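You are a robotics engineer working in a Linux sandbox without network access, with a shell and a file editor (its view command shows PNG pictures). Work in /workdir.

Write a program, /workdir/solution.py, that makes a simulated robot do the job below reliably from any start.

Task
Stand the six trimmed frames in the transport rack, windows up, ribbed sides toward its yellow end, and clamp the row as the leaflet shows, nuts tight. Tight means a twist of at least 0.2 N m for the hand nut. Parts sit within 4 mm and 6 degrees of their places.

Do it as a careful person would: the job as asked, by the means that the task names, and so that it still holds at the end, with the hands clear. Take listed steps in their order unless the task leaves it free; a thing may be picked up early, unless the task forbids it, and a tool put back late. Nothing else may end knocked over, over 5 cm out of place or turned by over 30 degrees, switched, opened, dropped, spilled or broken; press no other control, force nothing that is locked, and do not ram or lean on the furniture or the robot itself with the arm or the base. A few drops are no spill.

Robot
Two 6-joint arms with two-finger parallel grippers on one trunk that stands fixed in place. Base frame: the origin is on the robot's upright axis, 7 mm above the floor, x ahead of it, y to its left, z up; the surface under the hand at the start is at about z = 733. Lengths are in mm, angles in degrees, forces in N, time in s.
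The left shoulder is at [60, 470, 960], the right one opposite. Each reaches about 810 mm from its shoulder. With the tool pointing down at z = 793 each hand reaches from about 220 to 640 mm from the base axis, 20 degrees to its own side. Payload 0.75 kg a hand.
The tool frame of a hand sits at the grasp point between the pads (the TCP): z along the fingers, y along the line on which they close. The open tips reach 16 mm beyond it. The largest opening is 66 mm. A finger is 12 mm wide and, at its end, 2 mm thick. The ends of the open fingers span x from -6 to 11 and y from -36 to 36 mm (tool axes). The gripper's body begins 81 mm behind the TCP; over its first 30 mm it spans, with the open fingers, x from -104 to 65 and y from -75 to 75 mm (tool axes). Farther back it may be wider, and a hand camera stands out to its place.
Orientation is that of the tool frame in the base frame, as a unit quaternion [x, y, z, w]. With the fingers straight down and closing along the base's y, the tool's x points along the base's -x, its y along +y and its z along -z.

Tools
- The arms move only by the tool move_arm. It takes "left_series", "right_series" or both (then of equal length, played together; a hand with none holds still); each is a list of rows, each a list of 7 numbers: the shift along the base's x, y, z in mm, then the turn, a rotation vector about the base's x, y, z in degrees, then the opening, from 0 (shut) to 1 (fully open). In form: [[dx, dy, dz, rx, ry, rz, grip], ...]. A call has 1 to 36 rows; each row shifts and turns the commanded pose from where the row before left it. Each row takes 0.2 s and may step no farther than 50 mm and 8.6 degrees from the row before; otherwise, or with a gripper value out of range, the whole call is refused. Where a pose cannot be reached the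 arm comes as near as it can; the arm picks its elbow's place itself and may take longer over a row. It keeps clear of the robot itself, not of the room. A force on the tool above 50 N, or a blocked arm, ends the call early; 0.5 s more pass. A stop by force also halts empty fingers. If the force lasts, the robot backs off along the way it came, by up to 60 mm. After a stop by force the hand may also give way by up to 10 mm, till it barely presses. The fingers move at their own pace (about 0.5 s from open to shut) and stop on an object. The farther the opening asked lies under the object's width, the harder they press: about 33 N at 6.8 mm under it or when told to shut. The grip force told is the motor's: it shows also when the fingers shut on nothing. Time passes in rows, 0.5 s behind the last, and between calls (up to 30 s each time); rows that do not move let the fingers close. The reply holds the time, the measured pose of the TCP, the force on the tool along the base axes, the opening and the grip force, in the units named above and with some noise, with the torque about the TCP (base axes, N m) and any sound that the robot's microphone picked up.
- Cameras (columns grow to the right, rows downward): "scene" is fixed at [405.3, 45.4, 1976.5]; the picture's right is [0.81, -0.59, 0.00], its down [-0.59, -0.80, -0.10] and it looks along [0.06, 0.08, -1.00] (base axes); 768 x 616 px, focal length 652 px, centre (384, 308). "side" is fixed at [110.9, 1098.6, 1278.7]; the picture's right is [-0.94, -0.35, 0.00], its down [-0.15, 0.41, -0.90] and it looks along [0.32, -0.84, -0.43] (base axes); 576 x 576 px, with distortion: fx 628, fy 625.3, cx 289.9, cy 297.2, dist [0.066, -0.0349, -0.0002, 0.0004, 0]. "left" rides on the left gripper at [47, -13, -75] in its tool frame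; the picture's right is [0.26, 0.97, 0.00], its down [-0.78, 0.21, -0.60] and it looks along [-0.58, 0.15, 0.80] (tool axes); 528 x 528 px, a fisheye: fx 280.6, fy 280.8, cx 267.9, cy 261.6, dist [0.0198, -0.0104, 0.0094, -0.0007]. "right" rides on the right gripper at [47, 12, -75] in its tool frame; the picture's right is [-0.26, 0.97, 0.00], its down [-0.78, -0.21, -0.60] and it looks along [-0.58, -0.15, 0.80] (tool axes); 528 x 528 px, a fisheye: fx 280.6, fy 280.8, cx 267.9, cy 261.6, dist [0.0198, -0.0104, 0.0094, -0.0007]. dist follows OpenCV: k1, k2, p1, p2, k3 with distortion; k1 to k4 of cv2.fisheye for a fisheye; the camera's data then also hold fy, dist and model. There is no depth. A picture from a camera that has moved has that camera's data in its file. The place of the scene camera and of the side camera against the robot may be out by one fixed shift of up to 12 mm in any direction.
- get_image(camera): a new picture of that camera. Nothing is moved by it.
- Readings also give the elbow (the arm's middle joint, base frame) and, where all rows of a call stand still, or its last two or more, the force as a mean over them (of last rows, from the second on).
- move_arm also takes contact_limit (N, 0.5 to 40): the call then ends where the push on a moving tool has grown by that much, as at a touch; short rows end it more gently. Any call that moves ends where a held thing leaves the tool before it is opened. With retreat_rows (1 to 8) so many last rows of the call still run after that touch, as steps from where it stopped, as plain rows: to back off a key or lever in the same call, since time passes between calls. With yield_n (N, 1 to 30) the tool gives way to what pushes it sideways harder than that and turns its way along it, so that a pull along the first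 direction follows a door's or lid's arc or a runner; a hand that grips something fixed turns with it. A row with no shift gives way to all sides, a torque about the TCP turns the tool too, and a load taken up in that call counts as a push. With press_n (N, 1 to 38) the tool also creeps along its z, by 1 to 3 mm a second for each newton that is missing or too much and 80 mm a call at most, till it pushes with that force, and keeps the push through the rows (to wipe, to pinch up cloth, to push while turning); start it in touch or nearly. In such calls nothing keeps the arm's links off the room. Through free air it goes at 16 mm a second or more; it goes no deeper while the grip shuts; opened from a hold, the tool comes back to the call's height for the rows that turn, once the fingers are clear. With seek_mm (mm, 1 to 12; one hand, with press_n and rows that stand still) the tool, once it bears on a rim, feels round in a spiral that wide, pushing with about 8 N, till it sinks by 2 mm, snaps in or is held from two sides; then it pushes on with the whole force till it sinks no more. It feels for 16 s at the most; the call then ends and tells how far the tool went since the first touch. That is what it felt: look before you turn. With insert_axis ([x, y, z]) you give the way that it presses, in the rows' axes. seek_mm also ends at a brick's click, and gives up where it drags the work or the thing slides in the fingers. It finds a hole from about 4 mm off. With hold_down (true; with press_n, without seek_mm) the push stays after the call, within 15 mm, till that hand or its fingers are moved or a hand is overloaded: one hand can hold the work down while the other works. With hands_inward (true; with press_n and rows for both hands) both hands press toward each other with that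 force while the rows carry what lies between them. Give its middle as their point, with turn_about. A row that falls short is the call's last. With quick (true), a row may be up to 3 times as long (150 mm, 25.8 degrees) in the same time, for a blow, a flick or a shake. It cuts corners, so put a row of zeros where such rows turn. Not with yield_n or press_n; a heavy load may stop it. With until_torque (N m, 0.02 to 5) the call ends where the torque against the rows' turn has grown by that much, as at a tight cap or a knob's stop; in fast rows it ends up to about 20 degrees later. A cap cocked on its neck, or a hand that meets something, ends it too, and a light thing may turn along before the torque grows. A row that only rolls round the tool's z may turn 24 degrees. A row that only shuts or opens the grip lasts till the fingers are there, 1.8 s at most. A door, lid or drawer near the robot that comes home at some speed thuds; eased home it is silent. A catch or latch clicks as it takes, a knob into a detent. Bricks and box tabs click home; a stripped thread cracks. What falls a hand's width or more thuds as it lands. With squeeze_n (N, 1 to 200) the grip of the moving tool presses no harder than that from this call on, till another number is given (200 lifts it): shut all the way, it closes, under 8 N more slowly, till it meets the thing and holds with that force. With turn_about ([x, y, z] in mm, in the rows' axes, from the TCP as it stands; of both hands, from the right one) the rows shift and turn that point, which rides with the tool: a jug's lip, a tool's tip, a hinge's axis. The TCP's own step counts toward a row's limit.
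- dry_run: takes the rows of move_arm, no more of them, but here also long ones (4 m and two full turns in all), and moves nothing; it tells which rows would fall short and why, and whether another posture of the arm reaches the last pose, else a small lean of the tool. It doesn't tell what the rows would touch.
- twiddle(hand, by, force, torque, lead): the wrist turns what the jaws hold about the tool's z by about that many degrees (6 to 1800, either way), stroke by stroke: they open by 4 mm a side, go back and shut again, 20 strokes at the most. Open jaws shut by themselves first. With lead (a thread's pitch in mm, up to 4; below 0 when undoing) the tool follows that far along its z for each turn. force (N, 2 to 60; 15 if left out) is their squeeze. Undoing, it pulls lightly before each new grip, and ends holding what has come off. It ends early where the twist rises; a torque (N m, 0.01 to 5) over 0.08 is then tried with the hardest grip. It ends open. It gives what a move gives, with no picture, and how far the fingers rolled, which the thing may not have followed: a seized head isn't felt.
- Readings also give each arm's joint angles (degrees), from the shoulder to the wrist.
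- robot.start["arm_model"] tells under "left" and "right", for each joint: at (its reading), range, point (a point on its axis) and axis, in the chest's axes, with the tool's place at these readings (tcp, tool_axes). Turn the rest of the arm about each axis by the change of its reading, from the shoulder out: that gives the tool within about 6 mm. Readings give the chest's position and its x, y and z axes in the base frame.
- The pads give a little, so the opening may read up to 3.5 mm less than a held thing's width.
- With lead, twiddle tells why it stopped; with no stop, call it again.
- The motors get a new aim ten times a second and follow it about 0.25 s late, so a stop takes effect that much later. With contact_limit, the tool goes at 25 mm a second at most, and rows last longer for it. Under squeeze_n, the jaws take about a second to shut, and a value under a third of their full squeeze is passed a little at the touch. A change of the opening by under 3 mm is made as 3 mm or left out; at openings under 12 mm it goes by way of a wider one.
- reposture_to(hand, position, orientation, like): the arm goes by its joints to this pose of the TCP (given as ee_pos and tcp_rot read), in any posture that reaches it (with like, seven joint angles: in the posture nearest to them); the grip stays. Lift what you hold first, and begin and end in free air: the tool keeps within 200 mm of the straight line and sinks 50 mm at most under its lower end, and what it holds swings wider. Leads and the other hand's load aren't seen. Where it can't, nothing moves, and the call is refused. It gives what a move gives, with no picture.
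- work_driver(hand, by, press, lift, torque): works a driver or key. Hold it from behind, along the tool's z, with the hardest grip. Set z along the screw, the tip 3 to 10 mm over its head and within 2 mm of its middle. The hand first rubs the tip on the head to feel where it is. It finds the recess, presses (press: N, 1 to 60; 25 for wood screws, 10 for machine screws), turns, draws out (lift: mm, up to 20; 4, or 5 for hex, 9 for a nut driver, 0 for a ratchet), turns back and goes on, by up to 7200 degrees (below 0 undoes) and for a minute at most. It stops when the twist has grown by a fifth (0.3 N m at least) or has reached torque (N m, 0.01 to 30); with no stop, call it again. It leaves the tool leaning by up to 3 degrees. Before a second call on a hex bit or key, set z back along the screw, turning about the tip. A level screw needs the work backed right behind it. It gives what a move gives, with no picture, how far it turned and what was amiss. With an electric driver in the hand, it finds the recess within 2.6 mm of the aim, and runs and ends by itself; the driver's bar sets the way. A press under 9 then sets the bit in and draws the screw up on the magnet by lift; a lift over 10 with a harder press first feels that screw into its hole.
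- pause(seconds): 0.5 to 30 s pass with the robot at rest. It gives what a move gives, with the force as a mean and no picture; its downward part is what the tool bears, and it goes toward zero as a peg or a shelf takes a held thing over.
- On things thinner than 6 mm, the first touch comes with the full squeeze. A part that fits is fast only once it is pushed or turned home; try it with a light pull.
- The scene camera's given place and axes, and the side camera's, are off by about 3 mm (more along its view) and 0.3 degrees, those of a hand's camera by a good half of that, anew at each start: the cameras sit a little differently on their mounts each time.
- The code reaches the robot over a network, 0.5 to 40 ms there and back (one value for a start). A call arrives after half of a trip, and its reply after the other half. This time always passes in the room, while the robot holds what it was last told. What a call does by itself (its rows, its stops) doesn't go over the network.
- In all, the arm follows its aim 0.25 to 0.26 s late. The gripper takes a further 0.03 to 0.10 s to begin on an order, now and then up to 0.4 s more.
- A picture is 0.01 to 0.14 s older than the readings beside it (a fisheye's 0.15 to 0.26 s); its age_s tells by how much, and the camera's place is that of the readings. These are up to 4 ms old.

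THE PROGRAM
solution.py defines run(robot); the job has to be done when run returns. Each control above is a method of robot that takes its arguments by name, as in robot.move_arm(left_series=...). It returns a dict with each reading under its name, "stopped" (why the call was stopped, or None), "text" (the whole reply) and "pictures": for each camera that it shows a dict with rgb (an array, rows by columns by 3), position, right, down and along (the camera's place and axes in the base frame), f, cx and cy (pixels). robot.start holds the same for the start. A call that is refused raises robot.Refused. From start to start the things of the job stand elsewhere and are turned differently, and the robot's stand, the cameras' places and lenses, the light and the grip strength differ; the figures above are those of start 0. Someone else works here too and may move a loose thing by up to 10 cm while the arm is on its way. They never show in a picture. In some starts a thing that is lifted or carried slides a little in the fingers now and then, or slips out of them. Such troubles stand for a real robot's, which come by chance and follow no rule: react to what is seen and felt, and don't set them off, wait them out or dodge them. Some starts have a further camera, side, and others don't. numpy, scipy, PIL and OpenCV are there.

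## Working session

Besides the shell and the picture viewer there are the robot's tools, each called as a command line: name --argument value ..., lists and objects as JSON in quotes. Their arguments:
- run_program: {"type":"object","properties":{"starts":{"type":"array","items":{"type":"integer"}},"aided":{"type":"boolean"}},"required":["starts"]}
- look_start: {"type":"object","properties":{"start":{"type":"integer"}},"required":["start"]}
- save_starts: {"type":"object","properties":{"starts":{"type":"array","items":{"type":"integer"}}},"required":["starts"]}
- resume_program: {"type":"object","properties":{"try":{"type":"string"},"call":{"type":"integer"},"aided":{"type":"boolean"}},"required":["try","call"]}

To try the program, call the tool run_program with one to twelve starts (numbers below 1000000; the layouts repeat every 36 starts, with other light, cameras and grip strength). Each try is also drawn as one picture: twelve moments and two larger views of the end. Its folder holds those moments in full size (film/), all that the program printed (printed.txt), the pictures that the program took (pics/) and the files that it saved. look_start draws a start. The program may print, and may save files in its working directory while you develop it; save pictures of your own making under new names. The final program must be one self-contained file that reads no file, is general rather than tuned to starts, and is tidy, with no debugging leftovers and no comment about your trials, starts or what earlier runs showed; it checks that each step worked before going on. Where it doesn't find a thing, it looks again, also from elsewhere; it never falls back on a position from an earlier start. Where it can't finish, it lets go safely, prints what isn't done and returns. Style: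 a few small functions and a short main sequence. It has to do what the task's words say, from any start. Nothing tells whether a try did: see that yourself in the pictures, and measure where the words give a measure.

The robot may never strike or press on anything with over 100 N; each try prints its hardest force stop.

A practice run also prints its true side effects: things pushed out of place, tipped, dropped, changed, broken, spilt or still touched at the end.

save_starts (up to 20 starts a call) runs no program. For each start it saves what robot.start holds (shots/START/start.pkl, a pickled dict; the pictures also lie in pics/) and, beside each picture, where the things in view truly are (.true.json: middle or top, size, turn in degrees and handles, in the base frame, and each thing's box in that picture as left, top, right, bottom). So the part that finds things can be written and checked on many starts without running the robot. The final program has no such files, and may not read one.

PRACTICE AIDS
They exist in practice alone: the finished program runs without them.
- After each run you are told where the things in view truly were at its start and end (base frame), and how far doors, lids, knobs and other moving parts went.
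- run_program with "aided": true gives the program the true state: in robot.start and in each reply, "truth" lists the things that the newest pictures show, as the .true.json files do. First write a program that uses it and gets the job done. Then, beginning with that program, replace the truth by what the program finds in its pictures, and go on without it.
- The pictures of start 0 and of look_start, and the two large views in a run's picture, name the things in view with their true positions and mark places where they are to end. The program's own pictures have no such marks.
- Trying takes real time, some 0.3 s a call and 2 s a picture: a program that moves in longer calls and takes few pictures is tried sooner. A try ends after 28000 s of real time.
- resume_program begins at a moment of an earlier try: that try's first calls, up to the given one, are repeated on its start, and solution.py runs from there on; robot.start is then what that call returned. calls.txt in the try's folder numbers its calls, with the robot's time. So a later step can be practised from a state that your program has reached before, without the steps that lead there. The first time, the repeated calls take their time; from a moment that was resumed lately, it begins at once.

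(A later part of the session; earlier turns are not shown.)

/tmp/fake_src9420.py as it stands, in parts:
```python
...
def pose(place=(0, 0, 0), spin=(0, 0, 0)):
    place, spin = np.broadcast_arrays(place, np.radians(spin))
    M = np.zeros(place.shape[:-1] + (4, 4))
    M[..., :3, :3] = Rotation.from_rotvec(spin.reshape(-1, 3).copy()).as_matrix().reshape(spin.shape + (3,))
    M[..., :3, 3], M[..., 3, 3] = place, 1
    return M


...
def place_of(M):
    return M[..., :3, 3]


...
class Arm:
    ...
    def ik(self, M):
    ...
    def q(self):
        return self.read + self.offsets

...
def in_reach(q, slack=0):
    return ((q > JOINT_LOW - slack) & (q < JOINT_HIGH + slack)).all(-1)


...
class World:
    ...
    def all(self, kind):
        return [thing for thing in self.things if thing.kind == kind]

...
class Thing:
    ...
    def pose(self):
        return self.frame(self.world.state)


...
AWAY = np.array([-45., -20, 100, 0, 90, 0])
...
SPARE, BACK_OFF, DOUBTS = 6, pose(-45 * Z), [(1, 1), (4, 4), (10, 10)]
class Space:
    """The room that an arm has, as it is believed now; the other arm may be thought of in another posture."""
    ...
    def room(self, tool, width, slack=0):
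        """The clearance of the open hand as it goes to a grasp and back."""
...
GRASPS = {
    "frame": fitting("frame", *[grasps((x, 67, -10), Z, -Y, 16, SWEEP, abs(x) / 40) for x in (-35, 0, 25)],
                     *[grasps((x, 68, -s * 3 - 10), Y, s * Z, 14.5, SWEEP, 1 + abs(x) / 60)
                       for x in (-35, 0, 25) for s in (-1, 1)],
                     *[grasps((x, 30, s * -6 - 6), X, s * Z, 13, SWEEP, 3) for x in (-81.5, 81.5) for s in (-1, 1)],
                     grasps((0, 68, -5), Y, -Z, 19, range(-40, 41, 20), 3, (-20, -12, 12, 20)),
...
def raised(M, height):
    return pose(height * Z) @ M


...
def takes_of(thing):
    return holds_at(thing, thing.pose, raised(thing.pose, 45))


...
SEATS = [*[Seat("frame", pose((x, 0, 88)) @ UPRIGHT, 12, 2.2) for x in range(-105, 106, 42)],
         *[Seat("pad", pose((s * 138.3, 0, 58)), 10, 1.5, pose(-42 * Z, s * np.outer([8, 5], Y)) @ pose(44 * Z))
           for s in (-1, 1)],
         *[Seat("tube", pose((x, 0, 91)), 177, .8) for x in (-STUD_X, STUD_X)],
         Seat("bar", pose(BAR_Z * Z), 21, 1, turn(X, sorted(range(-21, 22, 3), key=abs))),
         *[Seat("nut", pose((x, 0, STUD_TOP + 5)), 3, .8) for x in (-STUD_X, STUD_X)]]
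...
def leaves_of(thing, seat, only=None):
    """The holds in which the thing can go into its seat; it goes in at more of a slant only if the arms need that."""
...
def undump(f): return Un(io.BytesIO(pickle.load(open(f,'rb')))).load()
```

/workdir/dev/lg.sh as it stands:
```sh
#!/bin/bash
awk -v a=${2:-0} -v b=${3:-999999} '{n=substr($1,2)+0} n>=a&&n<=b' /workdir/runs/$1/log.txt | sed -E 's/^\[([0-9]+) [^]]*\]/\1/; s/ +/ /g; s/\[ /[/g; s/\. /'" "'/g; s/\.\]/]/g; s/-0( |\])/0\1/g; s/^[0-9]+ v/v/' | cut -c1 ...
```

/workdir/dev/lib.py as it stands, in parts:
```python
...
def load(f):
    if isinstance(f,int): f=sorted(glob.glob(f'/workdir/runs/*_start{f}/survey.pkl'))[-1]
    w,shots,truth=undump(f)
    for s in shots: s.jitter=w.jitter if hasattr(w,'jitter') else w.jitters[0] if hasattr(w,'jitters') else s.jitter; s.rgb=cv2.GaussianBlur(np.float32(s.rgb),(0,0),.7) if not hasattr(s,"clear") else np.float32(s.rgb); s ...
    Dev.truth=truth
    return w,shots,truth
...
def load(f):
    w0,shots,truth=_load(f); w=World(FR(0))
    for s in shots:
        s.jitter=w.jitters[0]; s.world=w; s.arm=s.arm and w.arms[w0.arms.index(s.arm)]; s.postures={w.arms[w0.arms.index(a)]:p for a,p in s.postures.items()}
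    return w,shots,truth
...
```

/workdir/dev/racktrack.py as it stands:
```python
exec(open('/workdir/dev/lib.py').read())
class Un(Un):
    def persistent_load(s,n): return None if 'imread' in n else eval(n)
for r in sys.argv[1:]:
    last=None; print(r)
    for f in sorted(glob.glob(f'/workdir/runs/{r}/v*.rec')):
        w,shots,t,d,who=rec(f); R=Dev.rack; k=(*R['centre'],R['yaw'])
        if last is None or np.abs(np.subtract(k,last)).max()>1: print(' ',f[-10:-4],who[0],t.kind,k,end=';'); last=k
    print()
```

```bash
cd /workdir; export W=130; dev/lg.sh 028_start26 924 1140 | grep  " turn_nut l nut\| turn_nut r nut" | cut -c1-110; python3 dev/racktrack.py 028_start{2,15,21,32,9,6} | cut -c1-700; python3 - <<'E'
import json,glob
o=[]
for i in range(36):
    t=[t for t in json.load(open(f'/workdir/shots/{i}/pics/000_scene.true.json'))['things'] if 'rack' in t['name']]
    o.append((*map(int,t[0]['centre'][:2]),i) if t else (0,0,i))
print(sorted(o))
E
```

```text
v0929_5 turn_nut l nut 0.95 moved 1.1 0.1 err [-0.6 -1 0.1 0 0 0 ]
v0941_6 turn_nut l nut 0.96 moved 0.3 0.0 err [-0.7 -1.2 0.1 0 0 0 ]
v0955_7 turn_nut l nut 0.97 moved 1.6 0.3 err [-0.4 0.7 -0.3 0 0 0 ]
v0969_8 turn_nut l nut 0.95 moved 0.5 0.1 err [-0.4 0.6 0.4 0 0 0 ]
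v0984_9 turn_nut l nut 0.94 moved 0.5 0.1 err [-0.4 0.8 0.1 0 0 0 ]
v0999_0 turn_nut l nut 0.89 moved 2.9 0.5 err [0 -1.2 -0.2 0 0 0 ]
v1012_1 turn_nut l nut 0.90 moved 4.1 0.6 err [0.5 -0.3 0.5 0 0 0 ]
v1025_2 turn_nut l nut 0.86 moved 4.3 0.8 err [0.6 -0.3 0 0 0 0 ]
v1040_3 turn_nut l nut 0.94 moved 2.6 0.1 err [0.8 0 0.5 0 0 0 ]
v1057_4 turn_nut l nut 0.88 moved 7.2 1.2 err [0.2 0.8 0 0 0 0 ]
v1077_5 turn_nut l nut 0.90 moved 8.9 1.4 err [1 -0.2 -0.3 0 0 0 ]
v1099_6 turn_nut l nut 0.16 moved 0.0 0.0 err [0.3 0.2 -0.6 0 0 0 ]
v1119_7 turn_nut l nut 0.04 moved 0.0 0.0 err [-0.3 -1.1 -1 0 0 0 ]
v1139_8 turn_nut l nut 0.16 moved 0.0 0.0 err [-0.3 -1.1 -1.4 0 0 0 ]
028_start2
  0055_1 look_around rack (578.0, -31.0, 843.0, -91.0);  1136_5 sits rack (578.0, -29.0, 843.0, -91.0);  1300_3 turn_nut nut (580.0, -28.0, 843.0, -91.0);  1361_7 turn_nut nut (583.0, -27.0, 843.0, -92.0);  1395_9 turn_nut nut (581.0, -26.0, 843.0, -92.0);  1424_1 turn_nut nut (583.0, -25.0, 843.0, -92.0);  1454_3 turn_nut nut (585.0, -24.0, 843.0, -93.0);  1496_6 turn_nut nut (587.0, -24.0, 843.0, -93.0);  1562_0 turn_nut nut (588.0, -26.0, 843.0, -92.0);  1601_2 turn_nut nut (590.0, -27.0, 843.0, -92.0);  1649_5 turn_nut nut (591.0, -29.0, 843.0, -92.0);  1681_7 turn_nut nut (595.0, -31.0, 843.0, -91.0);  1704_8 turn_nut nut (597.0, -33.0, 843.0, -90.0);  1727_9 turn_nut nut (597.0, -38.0,
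028_start15
  0055_1 look_around rack (585.0, -22.0, 826.0, -80.0);
028_start21
  0055_1 look_around rack (569.0, -18.0, 845.0, -89.0);  1113_1 sits rack (566.0, -19.0, 845.0, -89.0);  1148_5 turn_nut nut (568.0, -18.0, 845.0, -90.0);  1181_7 turn_nut nut (570.0, -17.0, 845.0, -90.0);  1281_3 turn_nut nut (570.0, -15.0, 845.0, -90.0);  1450_4 turn_nut nut (572.0, -15.0, 845.0, -90.0);  1579_2 turn_nut nut (572.0, -17.0, 845.0, -90.0);
028_start32
  0055_1 look_around rack (573.0, -13.0, 843.0, -81.0);  0916_4 sits rack (570.0, -14.0, 843.0, -81.0);
028_start9
  0055_1 look_around rack (487.0, 42.0, 840.0, -81.0);  0859_5 sits rack (485.0, 42.0, 840.0, -81.0);
028_start6
  0055_1 look_around rack (573.0, 42.0, 843.0, -97.0);  1356_1 sits rack (571.0, 42.0, 843.0, -97.0);
[(477, -32, 10), (483, -93, 18), (487, 42, 9), (489, 10, 27), (490, 141, 20), (491, 43, 29), (503, 78, 0), (507, 42, 35), (512, -42, 5), (516, 12, 1), (530, -38, 31), (532, -22, 4), (532, 12, 14), (537, -63, 3), (540, -116, 23), (540, 69, 30), (545, -41, 28), (545, 20, 25), (550, -13, 22), (555, 1, 12), (561, 67, 17), (563, -15, 19), (568, -122, 11), (569, -18, 21), (569, 69, 34), (570, -23, 7), (570, 7, 13), (573, -13, 32), (573, 42, 6), (574, -140, 16), (578, -31, 2), (585, -24, 8), (585, -22, 15), (589, 53, 33), (608, -193, 24), (616, 55, 26)]
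```

```bash
cd /workdir; export W=170; dev/lg.sh 028_start2 859 940|grep -v sits; echo; dev/lg.sh 028_start15 733 815|grep -v sits; echo; dev/lg.sh 028_start21 765 968 | grep -v "sits\|rack"; echo;  dev/lg.sh 028_start6 345 380|grep -v sits; dev/lg.sh 028_start6 587 650|grep -v sits
```

```text
859 FILLED tube cpu 314 mem 326
859 CHECKPOINT ('bar', 0.0)
v0868_0 examine rr bar 1.00 moved 1.0 0.0 err [3.1 -1.5 0 0 0 0.4]
868 TAKE bar [336 -8 756] right at[0 0 3] z[0.1 0.7 -0.7] y[-1 0.1 0 ] c2.5 [51 39 106 104 23 -129]
v0872_1 approach r bar 0.98 moved 0.0 0.0 err [3.1 -1.5 0 0 0 0.4]
v0880_2 take r bar 0.64 moved 0.0 0.0 err [3.6 -1.3 -0.4 -1.3 -0.7 -0.1]
v0891_3 take llr bar 0.83 moved 1.3 0.5 err [1.7 -0.9 -0.8 -0.8 -0.5 -0.1]
891 taken open 29.8 off [0.5 -0.3 -1.6] [-0.3 0.3 -0.1]
891 INSERT right [30 57 33 39 67 -69]
v0905_4 insert llr bar 0.83 moved 0.6 0.4 err [-0.6 -0.1 -0.2 0 -0.2 0.6]
v0905_5 insert llr rack 0.93 moved 0.2 0.0 err [0.9 -1.1 0.4 0 0 -0.6]
913 poke 25.0 [0.2 -0.6]
v0923_6 insert llr bar 0.84 moved 0.4 1.6 err [-0.7 -0.2 0.7 -0.2 1.8 0.2]
v0923_7 insert llr rack 0.86 moved 0.4 0.0 err [1.6 -1.3 0.4 0 0 -0.6]
924 TROUBLE the right arm has no room at its goal @ insert hover go travel route
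924 WITHDRAW left None
924 WITHDRAW right bar
v0933_8 withdraw llr bar 0.86 moved 0.2 0.1 err [-0.5 0.1 0.5 -0.4 1.8 0.2]
936 REPLY {'stopped': 'stopped in row 5 (right hand): the force on the tool passed its limit at 50 N (the readings are from after the stop); the commanded pose is now the
938 TROUBLE stopped in row 5 (right hand): the force on the tool passed its limit at 50 N (the readings are from after the stop); the commanded pose is now the measured o

733 FILLED tube cpu 283 mem 326
733 CHECKPOINT ('bar', 0.0)
v0740_7 examine lr bar 1.00 moved 0.9 0.0 err [1.8 -0.9 0 0 0 0.2]
740 TAKE bar [339 -65 737] left at[9 0 3] z[0.1 -0.7 -0.7] y[1 0.1 0 ] c2.8 [55 48 91 91 19 -112]
v0745_8 approach l bar 0.97 moved 0.1 0.1 err [1.9 -0.9 0 0 0 0.1]
v0755_9 take l bar 0.79 moved 1.2 2.1 err [1.4 0.1 -0.9 -1 0.1 -0.5]
755 taken open 29.8 off [-2.6 -1.7 -1 ] [-0.5 1.8 -0.4]
755 INSERT left [37 59 33 27 51 -58]
v0767_0 insert rrl bar 0.93 moved 2.1 0.8 err [0.3 -0.1 -0.7 0.7 0.6 0.3]
v0767_1 insert rrl rack 0.84 moved 0.2 0.1 err [4.1 5.6 -1.5 0 0 -0.5]
777 rub
780 poke 9.8 [0 -0.3]
v0793_2 insert rrl bar 0.81 moved 1.3 2.0 err [0.4 0.3 0.8 2.1 1.7 -0.1]
v0793_3 insert rrl rack 0.84 moved 0.1 0.0 err [4.3 5.3 -1.5 0 0 -0.6]
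797 REPLY {'stopped': 'stopped in row 2 (left hand): the force on the tool passed its limit at 50 N (the readings are from after the stop); the commanded pose is now the 
799 TROUBLE stopped in row 2 (left hand): the force on the tool passed its limit at 50 N (the readings are from after the stop); the commanded pose is now the measured on
799 WITHDRAW right None
800 WITHDRAW left bar
v0809_4 withdraw rrl bar 0.91 moved 1.2 2.6 err [0.1 0.1 -0.1 0.8 2.3 -0.2]
812 REPLY {'stopped': 'stopped in row 4 (left hand): the force on the tool passed its limit at 50 N (the readings are from after the stop); the commanded pose is now the 
814 TROUBLE stopped in row 4 (left hand): the force on the tool passed its limit at 50 N (the readings are from after the stop); the commanded pose is now the measured on

765 FILLED tube cpu 285 mem 326
765 CHECKPOINT ('bar', 0.0)
v0773_1 examine rr bar 0.99 moved 0.2 0.0 err [1.6 -1.6 0 0 0 0.1]
773 TAKE bar [343 28 755] right at[0 0 3] z[0 0.7 -0.7] y[-1 0.1 0 ] c2.4 [52 44 96 88 24 -114]
v0778_2 approach r bar 0.97 moved 0.2 0.0 err [1.5 -1.8 0 0 0 0.1]
v0789_3 take r bar 0.74 moved 4.4 1.3 err [2.3 -0.8 0.9 -2.3 -1.1 -0.3]
789 taken open 29.8 off [-2.6 1 -0.1] [0 0.9 -1.5]
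789 INSERT right [33 55 37 38 61 -75]
v0802_4 insert llr bar 0.79 moved 2.7 1.2 err [-0.6 0.1 0.9 0.1 -0.2 0.4]
810 poke 25.0 [1.2 -0.7]
v0823_6 insert llr bar 0.93 moved 0.3 1.7 err [-0.2 0.9 0.4 1.5 0 0.1]
832 rub
834 poke 23.1 [-0.1 0.2]
v0845_8 insert llr bar 0.89 moved 0.5 0.4 err [-1.1 0.1 0.6 1.1 0.2 0.8]
855 rub
857 poke 11.9 [-1.2 0.4]
v0869_0 insert llr bar 0.81 moved 0.4 1.0 err [-0.8 0.4 0.3 1.2 -1.3 0.2]
879 rub
882 rub
884 poke 4.3 [0.2 0 ]
v0894_2 insert llr bar 0.85 moved 0.3 0.7 err [-0.9 -0.4 0.6 1 -0.1 -0.1]
902 poke 25.0 [0.4 -2.1]
v0912_4 insert llr bar 1.00 moved 0.2 0.2 err [-1.1 0.1 1 1.2 0.4 0.2]
922 rub
924 poke 13.0 [0.8 0.2]
v0934_6 insert llr bar 0.78 moved 0.2 0.6 err [-0.9 -0.1 0.7 0.6 -0.1 0 ]
938 rub
940 poke 23.8 [-0.2 0.3]
v0950_8 insert llr bar 0.91 moved 0.6 1.4 err [-1 0.6 0.3 1.1 0.1 0 ]
961 poke 1.7 [-1.3 1.6]

345 FILLED frame cpu 151 mem 326
345 CHECKPOINT ('frame', 63.0)
352 try 10 0.39
v0352_0 examine rr frame 0.69 moved 1.5 0.1 err [0.5 -1.3 0 0 0 -0.3]
352 TAKE frame [695 -314 770] right at[0 -74 16] z[0.1 0 -1 ] y[-0.9 -0.3 -0.1] c2.8 [13 53 56 1 65 -96]
v0358_1 approach r frame 0.73 moved 1.1 0.1 err [0 -0.2 0 0 0 -0.4]
365 REPLY {'stopped': 'stopped in row 9 (right hand): the held thing left the tool; the commanded pose is now the measured one'}
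367 TROUBLE stopped in row 9 (right hand): the held thing left the tool; the commanded pose is now the measured one @ fetch take glide follow play
367 WITHDRAW left None
367 WITHDRAW right frame
v0377_2 withdraw llr frame 0.71+ moved 32.5 1.9 err [-0.8 -1.9 2.8 -0.9 -1.4 -0.6]
587 FILLED frame cpu 268 mem 329
587 CHECKPOINT ('frame', 105.0)
595 try 101 0.58
v0595_4 examine rr frame 0.73 moved 1.1 0.1 err [-0.8 -3.4 0 0 0 -0.4]
595 TAKE frame [419 -314 769] right at[-35 68 -7] z[0 0.2 -1 ] y[-1 0.1 0 ] c2.1 [18 18 132 20 27 -84]
v0601_5 approach r frame 0.61 moved 0.0 0.0 err [-0.8 -3.4 0 0 0 -0.4]
v0609_6 take rr frame 0.72 moved 1.2 0.2 err [-0.9 -4.3 0 0 0 -0.2]
v0613_7 approach r frame 0.68 moved 0.4 0.1 err [-1.3 -4.5 0 0 0 -0.1]
v0620_8 take r frame 0.92 moved 1.8 0.4 err [-2.9 -4.4 1.1 0.1 0.3 -0.4]
620 taken open 14.3 off [2 -0.8 1.2] [0 0.1 -0.4]
620 INSERT right [29 47 90 125 61 -56]
v0633_9 insert llr frame 0.44++ moved 3.8 3.4 err [1.3 -1 -0.2 -1 0.5 -2.4]
633 TROUBLE a frame is not where it should be @ fill put_in insert hover confirm
633 WITHDRAW left None
634 WITHDRAW right frame
v0643_0 withdraw llr frame 0.95 moved 1.2 1.6 err [0.2 -0.9 -0.1 -0.9 0.3 -0.9]
```

```bash
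cd /workdir; ls runs/028_start14/ck*; cat > dev/t.py <<'E'
exec(open('/workdir/dev/lib.py').read())
w=undump('/workdir/runs/028_start14/ck502.pkl')
t=[t for t in w.all('frame') if not t.seat][0]; print(t.pose.round(2), place_of(w.all('leaflet')[0].pose))
print(len(takes_of(t)),len(leaves_of(t,SEATS[5])))
arm=w.arms[1]; sp=Space(arm,t,AWAY)
for g,wd,c in zip(*GRASPS['frame']):
    T=t.pose@g; q=arm.ik(np.array([T@BACK_OFF,T,raised(T,45)]))
    if T[2,2]<-.3 and in_reach(q,10).all(): print(place_of(g@pose(9*Z)).round(),T[:3,2].round(1),q.round().astype(int).tolist(),round(sp.room(T,wd),1))
E
python3 dev/t.py | head -50
```

```text
runs/028_start14/ck114.pkl
runs/028_start14/ck2.pkl
runs/028_start14/ck212.pkl
runs/028_start14/ck268.pkl
runs/028_start14/ck363.pkl
runs/028_start14/ck412.pkl
runs/028_start14/ck449.pkl
runs/028_start14/ck502.pkl
runs/028_start14/ck511.pkl
runs/028_start14/ck55.pkl
runs/028_start14/ck564.pkl
runs/028_start14/ck573.pkl
runs/028_start14/ck626.pkl
runs/028_start14/ck634.pkl
runs/028_start14/ck687.pkl
runs/028_start14/ck695.pkl
runs/028_start14/ck748.pkl
runs/028_start14/ck756.pkl
runs/028_start14/ck809.pkl
[[   0.28   -0.96    0.    796.26]
 [   0.96    0.28   -0.   -245.23]
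 [   0.      0.      1.    753.73]
 [   0.      0.      0.      1.  ]] [783.88 110.9  871.71]
0 41
[-35.  68.  -7.] [ 0.1  0.5 -0.9] [[8, 75, 18, 28, 75, -70], [10, 78, 18, 28, 71, -70], [10, 74, 18, 28, 75, -68]] 3.3
[-35.  68.  -7.] [ 0.1  0.5 -0.9] [[8, 75, 18, 28, 75, 110], [10, 78, 18, 28, 71, 110], [10, 74, 18, 28, 75, 112]] 3.3
[-35.  68.  -7.] [ 0.1  0.3 -0.9] [[11, 73, 18, 18, 79, -64], [12, 77, 18, 18, 76, -64], [12, 73, 18, 18, 79, -63]] 3.2
[-35.  68.  -7.] [ 0.1  0.3 -0.9] [[11, 73, 18, 18, 79, 116], [12, 77, 18, 18, 76, 116], [12, 73, 18, 18, 79, 117]] 3.2
[-35.  68.  -7.] [ 0.   0.2 -1. ] [[15, 72, 18, 9, 84, -59], [15, 76, 18, 9, 81, -59], [15, 72, 18, 9, 84, -59]] 3.4
[-35.  68.  -7.] [ 0.   0.2 -1. ] [[15, 72, 18, 9, 84, 121], [15, 76, 18, 9, 81, 121], [15, 72, 18, 9, 84, 121]] 3.4
[-35.  68.  -7.] [-0.  0. -1.] [[18, 72, 18, 0, 90, -56], [18, 76, 18, 0, 86, -56], [18, 72, 18, 0, 90, -56]] 4.1
[-35.  68.  -7.] [-0.  0. -1.] [[18, 72, 18, 0, 90, 124], [18, 76, 18, 0, 86, 124], [18, 72, 18, 0, 90, 124]] 4.1
[-35.  68.  -7.] [-0.  -0.2 -1. ] [[21, 72, 18, -8, 95, -53], [20, 76, 18, -8, 92, -53], [20, 72, 18, -8, 95, -54]] 3.8
[-35.  68.  -7.] [-0.  -0.2 -1. ] [[21, 72, 18, -8, 95, 127], [20, 76, 18, -8, 92, 127], [20, 72, 18, -8, 95, 126]] 3.8
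[-35.  68.  -7.] [-0.1 -0.3 -0.9] [[23, 73, 18, -16, 101, -52], [22, 77, 18, -16, 98, -52], [22, 73, 18, -16, 101, -53]] 4.9
[-35.  68.  -7.] [-0.1 -0.3 -0.9] [[23, 73, 18, -16, 101, 128], [22, 77, 18, -16, 98, 128], [22, 73, 18, -16, 101, 127]] 4.9
[-35.  68.  -7.] [-0.1 -0.5 -0.9] [[25, 75, 18, -23, 107, -51], [24, 78, 18, -23, 103, -51], [24, 74, 18, -23, 107, -52]] 8.0
[-35.  68.  -7.] [-0.1 -0.5 -0.9] [[25, 75, 18, -23, 107, 129], [24, 78, 18, -23, 103, 129], [24, 74, 18, -23, 107, 128]] 8.0
[ 0. 68. -7.] [ 0.1  0.5 -0.9] [[11, 75, 18, 28, 74, -67], [13, 78, 18, 28, 70, -67], [13, 74, 18, 27, 74, -65]] 4.1
[ 0. 68. -7.] [ 0.1  0.5 -0.9] [[11, 75, 18, 28, 74, 113], [13, 78, 18, 28, 70, 113], [13, 74, 18, 27, 74, 115]] 4.1
[ 0. 68. -7.] [ 0.1  0.3 -0.9] [[14, 73, 18, 18, 79, -62], [15, 77, 18, 18, 75, -62], [15, 73, 18, 17, 78, -60]] 3.6
[ 0. 68. -7.] [ 0.1  0.3 -0.9] [[14, 73, 18, 18, 79, 118], [15, 77, 18, 18, 75, 118], [15, 73, 18, 17, 78, 120]] 3.6
[ 0. 68. -7.] [ 0.   0.2 -1. ] [[17, 72, 18, 8, 84, -57], [18, 76, 18, 8, 80, -57], [18, 72, 18, 8, 84, -56]] 3.6
[ 0. 68. -7.] [ 0.   0.2 -1. ] [[17, 72, 18, 8, 84, 123], [18, 76, 18, 8, 80, 123], [18, 72, 18, 8, 84, 124]] 3.6
[ 0. 68. -7.] [-0.  0. -1.] [[20, 72, 18, 0, 90, -54], [20, 76, 18, 0, 86, -54], [20, 72, 18, 0, 90, -54]] 4.2
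[ 0. 68. -7.] [-0.  0. -1.] [[20, 72, 18, 0, 90, 126], [20, 76, 18, 0, 86, 126], [20, 72, 18, 0, 90, 126]] 4.2
[ 0. 68. -7.] [-0.  -0.2 -1. ] [[23, 72, 18, -8, 95, -51], [22, 76, 18, -8, 92, -51], [22, 72, 18, -8, 95, -52]] 3.9
[ 0. 68. -7.] [-0.  -0.2 -1. ] [[23, 72, 18, -8, 95, 129], [22, 76, 18, -8, 92, 129], [22, 72, 18, -8, 95, 128]] 3.9
[ 0. 68. -7.] [-0.1 -0.3 -0.9] [[25, 73, 18, -15, 101, -50], [24, 76, 18, -15, 98, -50], [24, 73, 18, -15, 101, -51]] 5.4
[ 0. 68. -7.] [-0.1 -0.3 -0.9] [[25, 73, 18, -15, 101, 130], [24, 76, 18, -15, 98, 130], [24, 73, 18, -15, 101, 129]] 5.4
[ 0. 68. -7.] [-0.1 -0.5 -0.9] [[27, 75, 18, -22, 107, -49], [26, 78, 18, -22, 104, -49], [26, 74, 18, -23, 107, -50]] 8.8
[ 0. 68. -7.] [-0.1 -0.5 -0.9] [[27, 75, 18, -22, 107, 131], [26, 78, 18, -22, 104, 131], [26, 74, 18, -23, 107, 130]] 8.8
[25. 68. -7.] [ 0.1  0.5 -0.9] [[13, 75, 18, 27, 73, -66], [15, 78, 18, 27, 69, -66], [15, 74, 18, 27, 73, -64]] 4.6
[25. 68. -7.] [ 0.1  0.5 -0.9] [[13, 75, 18, 27, 73, 114], [15, 78, 18, 27, 69, 114], [15, 74, 18, 27, 73, 116]] 4.6
[25. 68. -7.] [ 0.1  0.3 -0.9] [[16, 73, 18, 17, 78, -60], [17, 77, 18, 17, 74, -60], [17, 73, 18, 17, 78, -59]] 3.9
[25. 68. -7.] [ 0.1  0.3 -0.9] [[16, 73, 18, 17, 78, 120], [17, 77, 18, 17, 74, 120], [17, 73, 18, 17, 78, 121]] 3.9
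[25. 68. -7.] [ 0.   0.2 -1. ] [[19, 72, 18, 8, 84, -55], [19, 76, 18, 8, 80, -55], [19, 72, 18, 8, 84, -55]] 3.7
[25. 68. -7.] [ 0.   0.2 -1. ] [[19, 72, 18, 8, 84, 125], [19, 76, 18, 8, 80, 125], [19, 72, 18, 8, 84, 125]] 3.7
[25. 68. -7.] [-0.  0. -1.] [[22, 72, 18, 0, 90, -52], [22, 76, 18, 0, 86, -52], [22, 72, 18, 0, 90, -52]] 4.3
[25. 68. -7.] [-0.  0. -1.] [[22, 72, 18, 0, 90, 128], [22, 76, 18, 0, 86, 128], [22, 72, 18, 0, 90, 128]] 4.3
[25. 68. -7.] [-0.  -0.2 -1. ] [[24, 72, 18, -8, 96, -50], [24, 76, 18, -8, 92, -50], [24, 72, 18, -8, 96, -50]] 4.1
[25. 68. -7.] [-0.  -0.2 -1. ] [[24, 72, 18, -8, 96, 130], [24, 76, 18, -8, 92, 130], [24, 72, 18, -8, 96, 130]] 4.1
[25. 68. -7.] [-0.1 -0.3 -0.9] [[27, 73, 18, -15, 102, -48], [26, 76, 18, -15, 99, -48], [26, 73, 18, -15, 102, -49]] 5.6
[25. 68. -7.] [-0.1 -0.3 -0.9] [[27, 73, 18, -15, 102, 132], [26, 76, 18, -15, 99, 132], [26, 73, 18, -15, 102, 131]] 5.6
[25. 68. -7.] [-0.1 -0.5 -0.9] [[29, 75, 18, -22, 108, -48], [27, 78, 18, -22, 105, -48], [27, 74, 18, -22, 108, -49]] 9.3
[25. 68. -7.] [-0.1 -0.5 -0.9] [[29, 75, 18, -22, 108, 132], [27, 78, 18, -22, 105, 132], [27, 74, 18, -22, 108, 131]] 9.3
[-82.  30.   0.] [ 0.5 -0.1 -0.9] [[19, 66, 34, -20, 56, 43], [18, 78, 18, -19, 60, 40], [18, 73, 18, -18, 64, 39]] 8.8
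[-82.  30.   0.] [ 0.5 -0.1 -0.9] [[19, 66, 34, -20, 56, -137], [18, 78, 18, -19, 60, -140], [18, 73, 18, -18, 64, -141]] 8.8
[-82.  30.   0.] [ 0.3 -0.1 -0.9] [[17, 72, 18, -11, 73, 35], [16, 76, 18, -11, 69, 35], [16, 72, 18, -11, 73, 34]] 9.4
```

```bash
cd /workdir; grep -H -E " (insert|carry|set_down|take) [lr]+ (frame|pad|tube|bar|nut) " runs/02[678]_*/log.txt | sed -E 's/runs\/([0-9]+)_start([0-9]+)\/log.txt:\[[^]]*\]/\1_\2/; s/ +/ /g' | awk '($8>5 || $9>7)' | cut -c1-110; grep -h "taken open" runs/02[678]_*/log.txt | awk '{print $6}' | sort -n | uniq -c | awk '{printf "%s:%s ",$2,$1}'
```

```text
026_0 v0156_4 insert rrl frame 0.78+ moved 5.1 3.7 err [-1.1 0.9 -0.5 -0.6 0.6 -0.2]
026_0 v0475_5 insert rrl frame 0.91+ moved 15.8 3.0 err [-0.9 0.2 0.3 -0.2 0.2 -0.5]
026_0 v0566_6 insert rrl frame 0.66++ moved 6.0 0.9 err [ 0.6 -0.7 0.1 -0.3 -1.4 -1.1]
026_1 v0088_5 insert rrl frame 0.83 moved 10.5 1.6 err [-0.4 -0.1 0.5 -0.3 0.2 0. ]
026_1 v0199_9 insert rrl frame 0.64++ moved 9.2 3.5 err [-0.1 0.5 -0.6 2.7 -0.2 1. ]
026_1 v0605_6 insert rrl pad 0.81 moved 7.3 4.5 err [-7.4 -0.9 -1.3 6.6 -8.9 4.8]
026_11 v0429_9 take llr frame 0.88+ moved 16.0 13.9 err [-2.8 0.8 -0. 4.5 1.5 -0.8]
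026_2 v1462_9 take r bar 0.99 moved 3.0 7.2 err [ 4. 0.5 3. -12.2 -7.4 -1. ]
026_2 v1473_0 insert llr bar 0.88 moved 3.1 9.7 err [-2.7 -1.4 -0.3 21.4 1.2 0.2]
026_5 v0170_6 insert llr frame 0.68+ moved 5.6 3.6 err [ 2. -0.4 -0.6 -1.1 -0.2 -0.2]
026_5 v0684_3 take r pad 0.93 moved 6.2 3.5 err [ 0.5 -0.6 -0.3 -1.2 -7.6 -0.7]
026_5 v1237_2 insert llr nut 0.63++ moved 6.6 8.3 err [ -1.3 3.8 -0.2 -12.3 -0.7 -1. ]
026_7 v1026_8 insert llr frame 0.71 moved 5.6 1.3 err [ 0.9 -0.9 0.5 -0.9 -1.4 -0.7]
027_0 v0291_4 take llr frame 0.92+ moved 24.9 14.3 err [-3.1 0.1 1.5 3.8 -0.1 -0.4]
027_0 v0563_2 insert llr pad 0.72 moved 7.5 4.7 err [ -0.3 0.6 -0.8 -13.2 8.1 0.7]
027_0 v0752_5 insert rrl bar 0.87 moved 5.5 0.7 err [ 1.1 -0. 0.8 -0.8 0.9 0.2]
027_1 v0165_8 insert rrl frame 0.80 moved 6.8 0.4 err [-0.4 -1.1 -0.2 0. 0. -0.1]
027_11 v0369_1 take llr frame 0.90+ moved 17.5 14.3 err [-2.6 -0.2 -0. 9.7 -5.5 -0.3]
027_14 v0613_0 take r pad 0.89 moved 9.8 5.7 err [ -1.3 -1.8 -0.3 -0.7 -11.3 -0.3]
027_2 v0463_1 insert llr frame 0.94 moved 6.0 0.8 err [-0.4 -0.3 0.7 0.4 -0.4 0.7]
027_5 v0301_1 insert llr frame 0.77 moved 6.2 4.4 err [ 0.7 0. 0.1 -4.5 -0.6 -0.3]
027_5 v0504_8 insert rrl pad 0.94 moved 6.2 4.1 err [ 0.4 -0.9 0.2 5.1 -8. 0.5]
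027_6 v0422_2 take r frame 0.97 moved 9.7 6.5 err [-0.8 -4.4 2.8 1. 0.3 -1.2]
027_6 v0492_1 take r frame 0.87 moved 8.4 3.4 err [-2. -5.9 4.2 -2.3 -2.3 -1.5]
027_6 v0505_2 insert llr frame 0.94 moved 5.9 2.1 err [-0. -1. -0.7 -0.9 1.1 -0. ]
027_6 v0847_3 insert rrl bar 0.79+ moved 6.5 6.3 err [-0.2 -1.3 0.9 -1.1 6.1 0.2]
027_6 v0896_7 insert rrl bar 0.65++ moved 5.6 4.7 err [ 4.1 -8.8 -1. -1.7 3.8 3.3]
027_7 v0163_5 insert rrl frame 0.88 moved 5.8 1.4 err [-0.8 0.8 -0.3 1.5 0.1 -0.5]
028_14 v0170_5 insert rrl frame 0.75 moved 5.2 1.0 err [-1. 0.3 -0.9 0.6 0. -0.2]
028_14 v0434_9 take rr frame 0.89++ moved 63.4 0.1 err [ 0.7 -1.4 0. -0. 0. 0.1]
028_21 v0989_4 take ll nut 0.89++ moved 53.4 2.9 err [-0.2 -4.2 0. 0. -0. -0. ]
028_29 v0268_2 insert rrl frame 0.66++ moved 13.1 1.6 err [ 0.5 1.7 -6.7 0.3 -2.7 -0.4]
028_29 v0512_3 insert rrl pad 0.91 moved 7.6 5.1 err [-5.1 -0.2 -6.2 3.7 -8.1 4.1]
028_29 v0773_4 take rrl pad 0.81 moved 6.4 3.7 err [ 1.4 -0.9 -0.1 4.8 -4.4 0.3]
028_6 v0281_0 take ll frame 0.96 moved 5.7 0.2 err [-1.4 2.8 0. -0. 0. -0.3]
028_8 v0171_6 carry rrl frame 0.92+ moved 20.0 2.1 err [-1.6 -0.7 0.6 6.8 11.6 -0.8]
1.7:4 1.9:2 9.4:8 9.5:7 9.7:3 9.8:9 9.9:3 10.0:1 10.1:5 10.2:12 10.4:6 10.5:3 10.7:9 11.2:4 12.9:1 13.0:2 13.2:3 13.3:6 13.6:1 13.8:6 13.9:4 14.0:8 14.1:2 14.2:12 14.3:16 14.4:2 14.5:3 14.6:5 15.7:4 15.8:10 15.9:2 16.0:11 16.1:24 16.2:50 16.3:29 16.4:24 16.5:3 16.7:1 17.4:2 17.5:5 17.6:2 17.7:4 17.8:2 17.9:3 18.0:3 18.1:1 18.2:1 18.3:1 18.4:2 18.5:13 18.7:8 18.8:7 18.9:6 19.0:2 28.0:5 28.1:9 28.2:2 28.3:4 28.4:1 28.5:3 28.6:7 28.7:9 28.8:6 28.9:5 29.0:1 29.6:3 29.7:3 29.8:15 29.9:1 30.2:1 31.5:3 
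```

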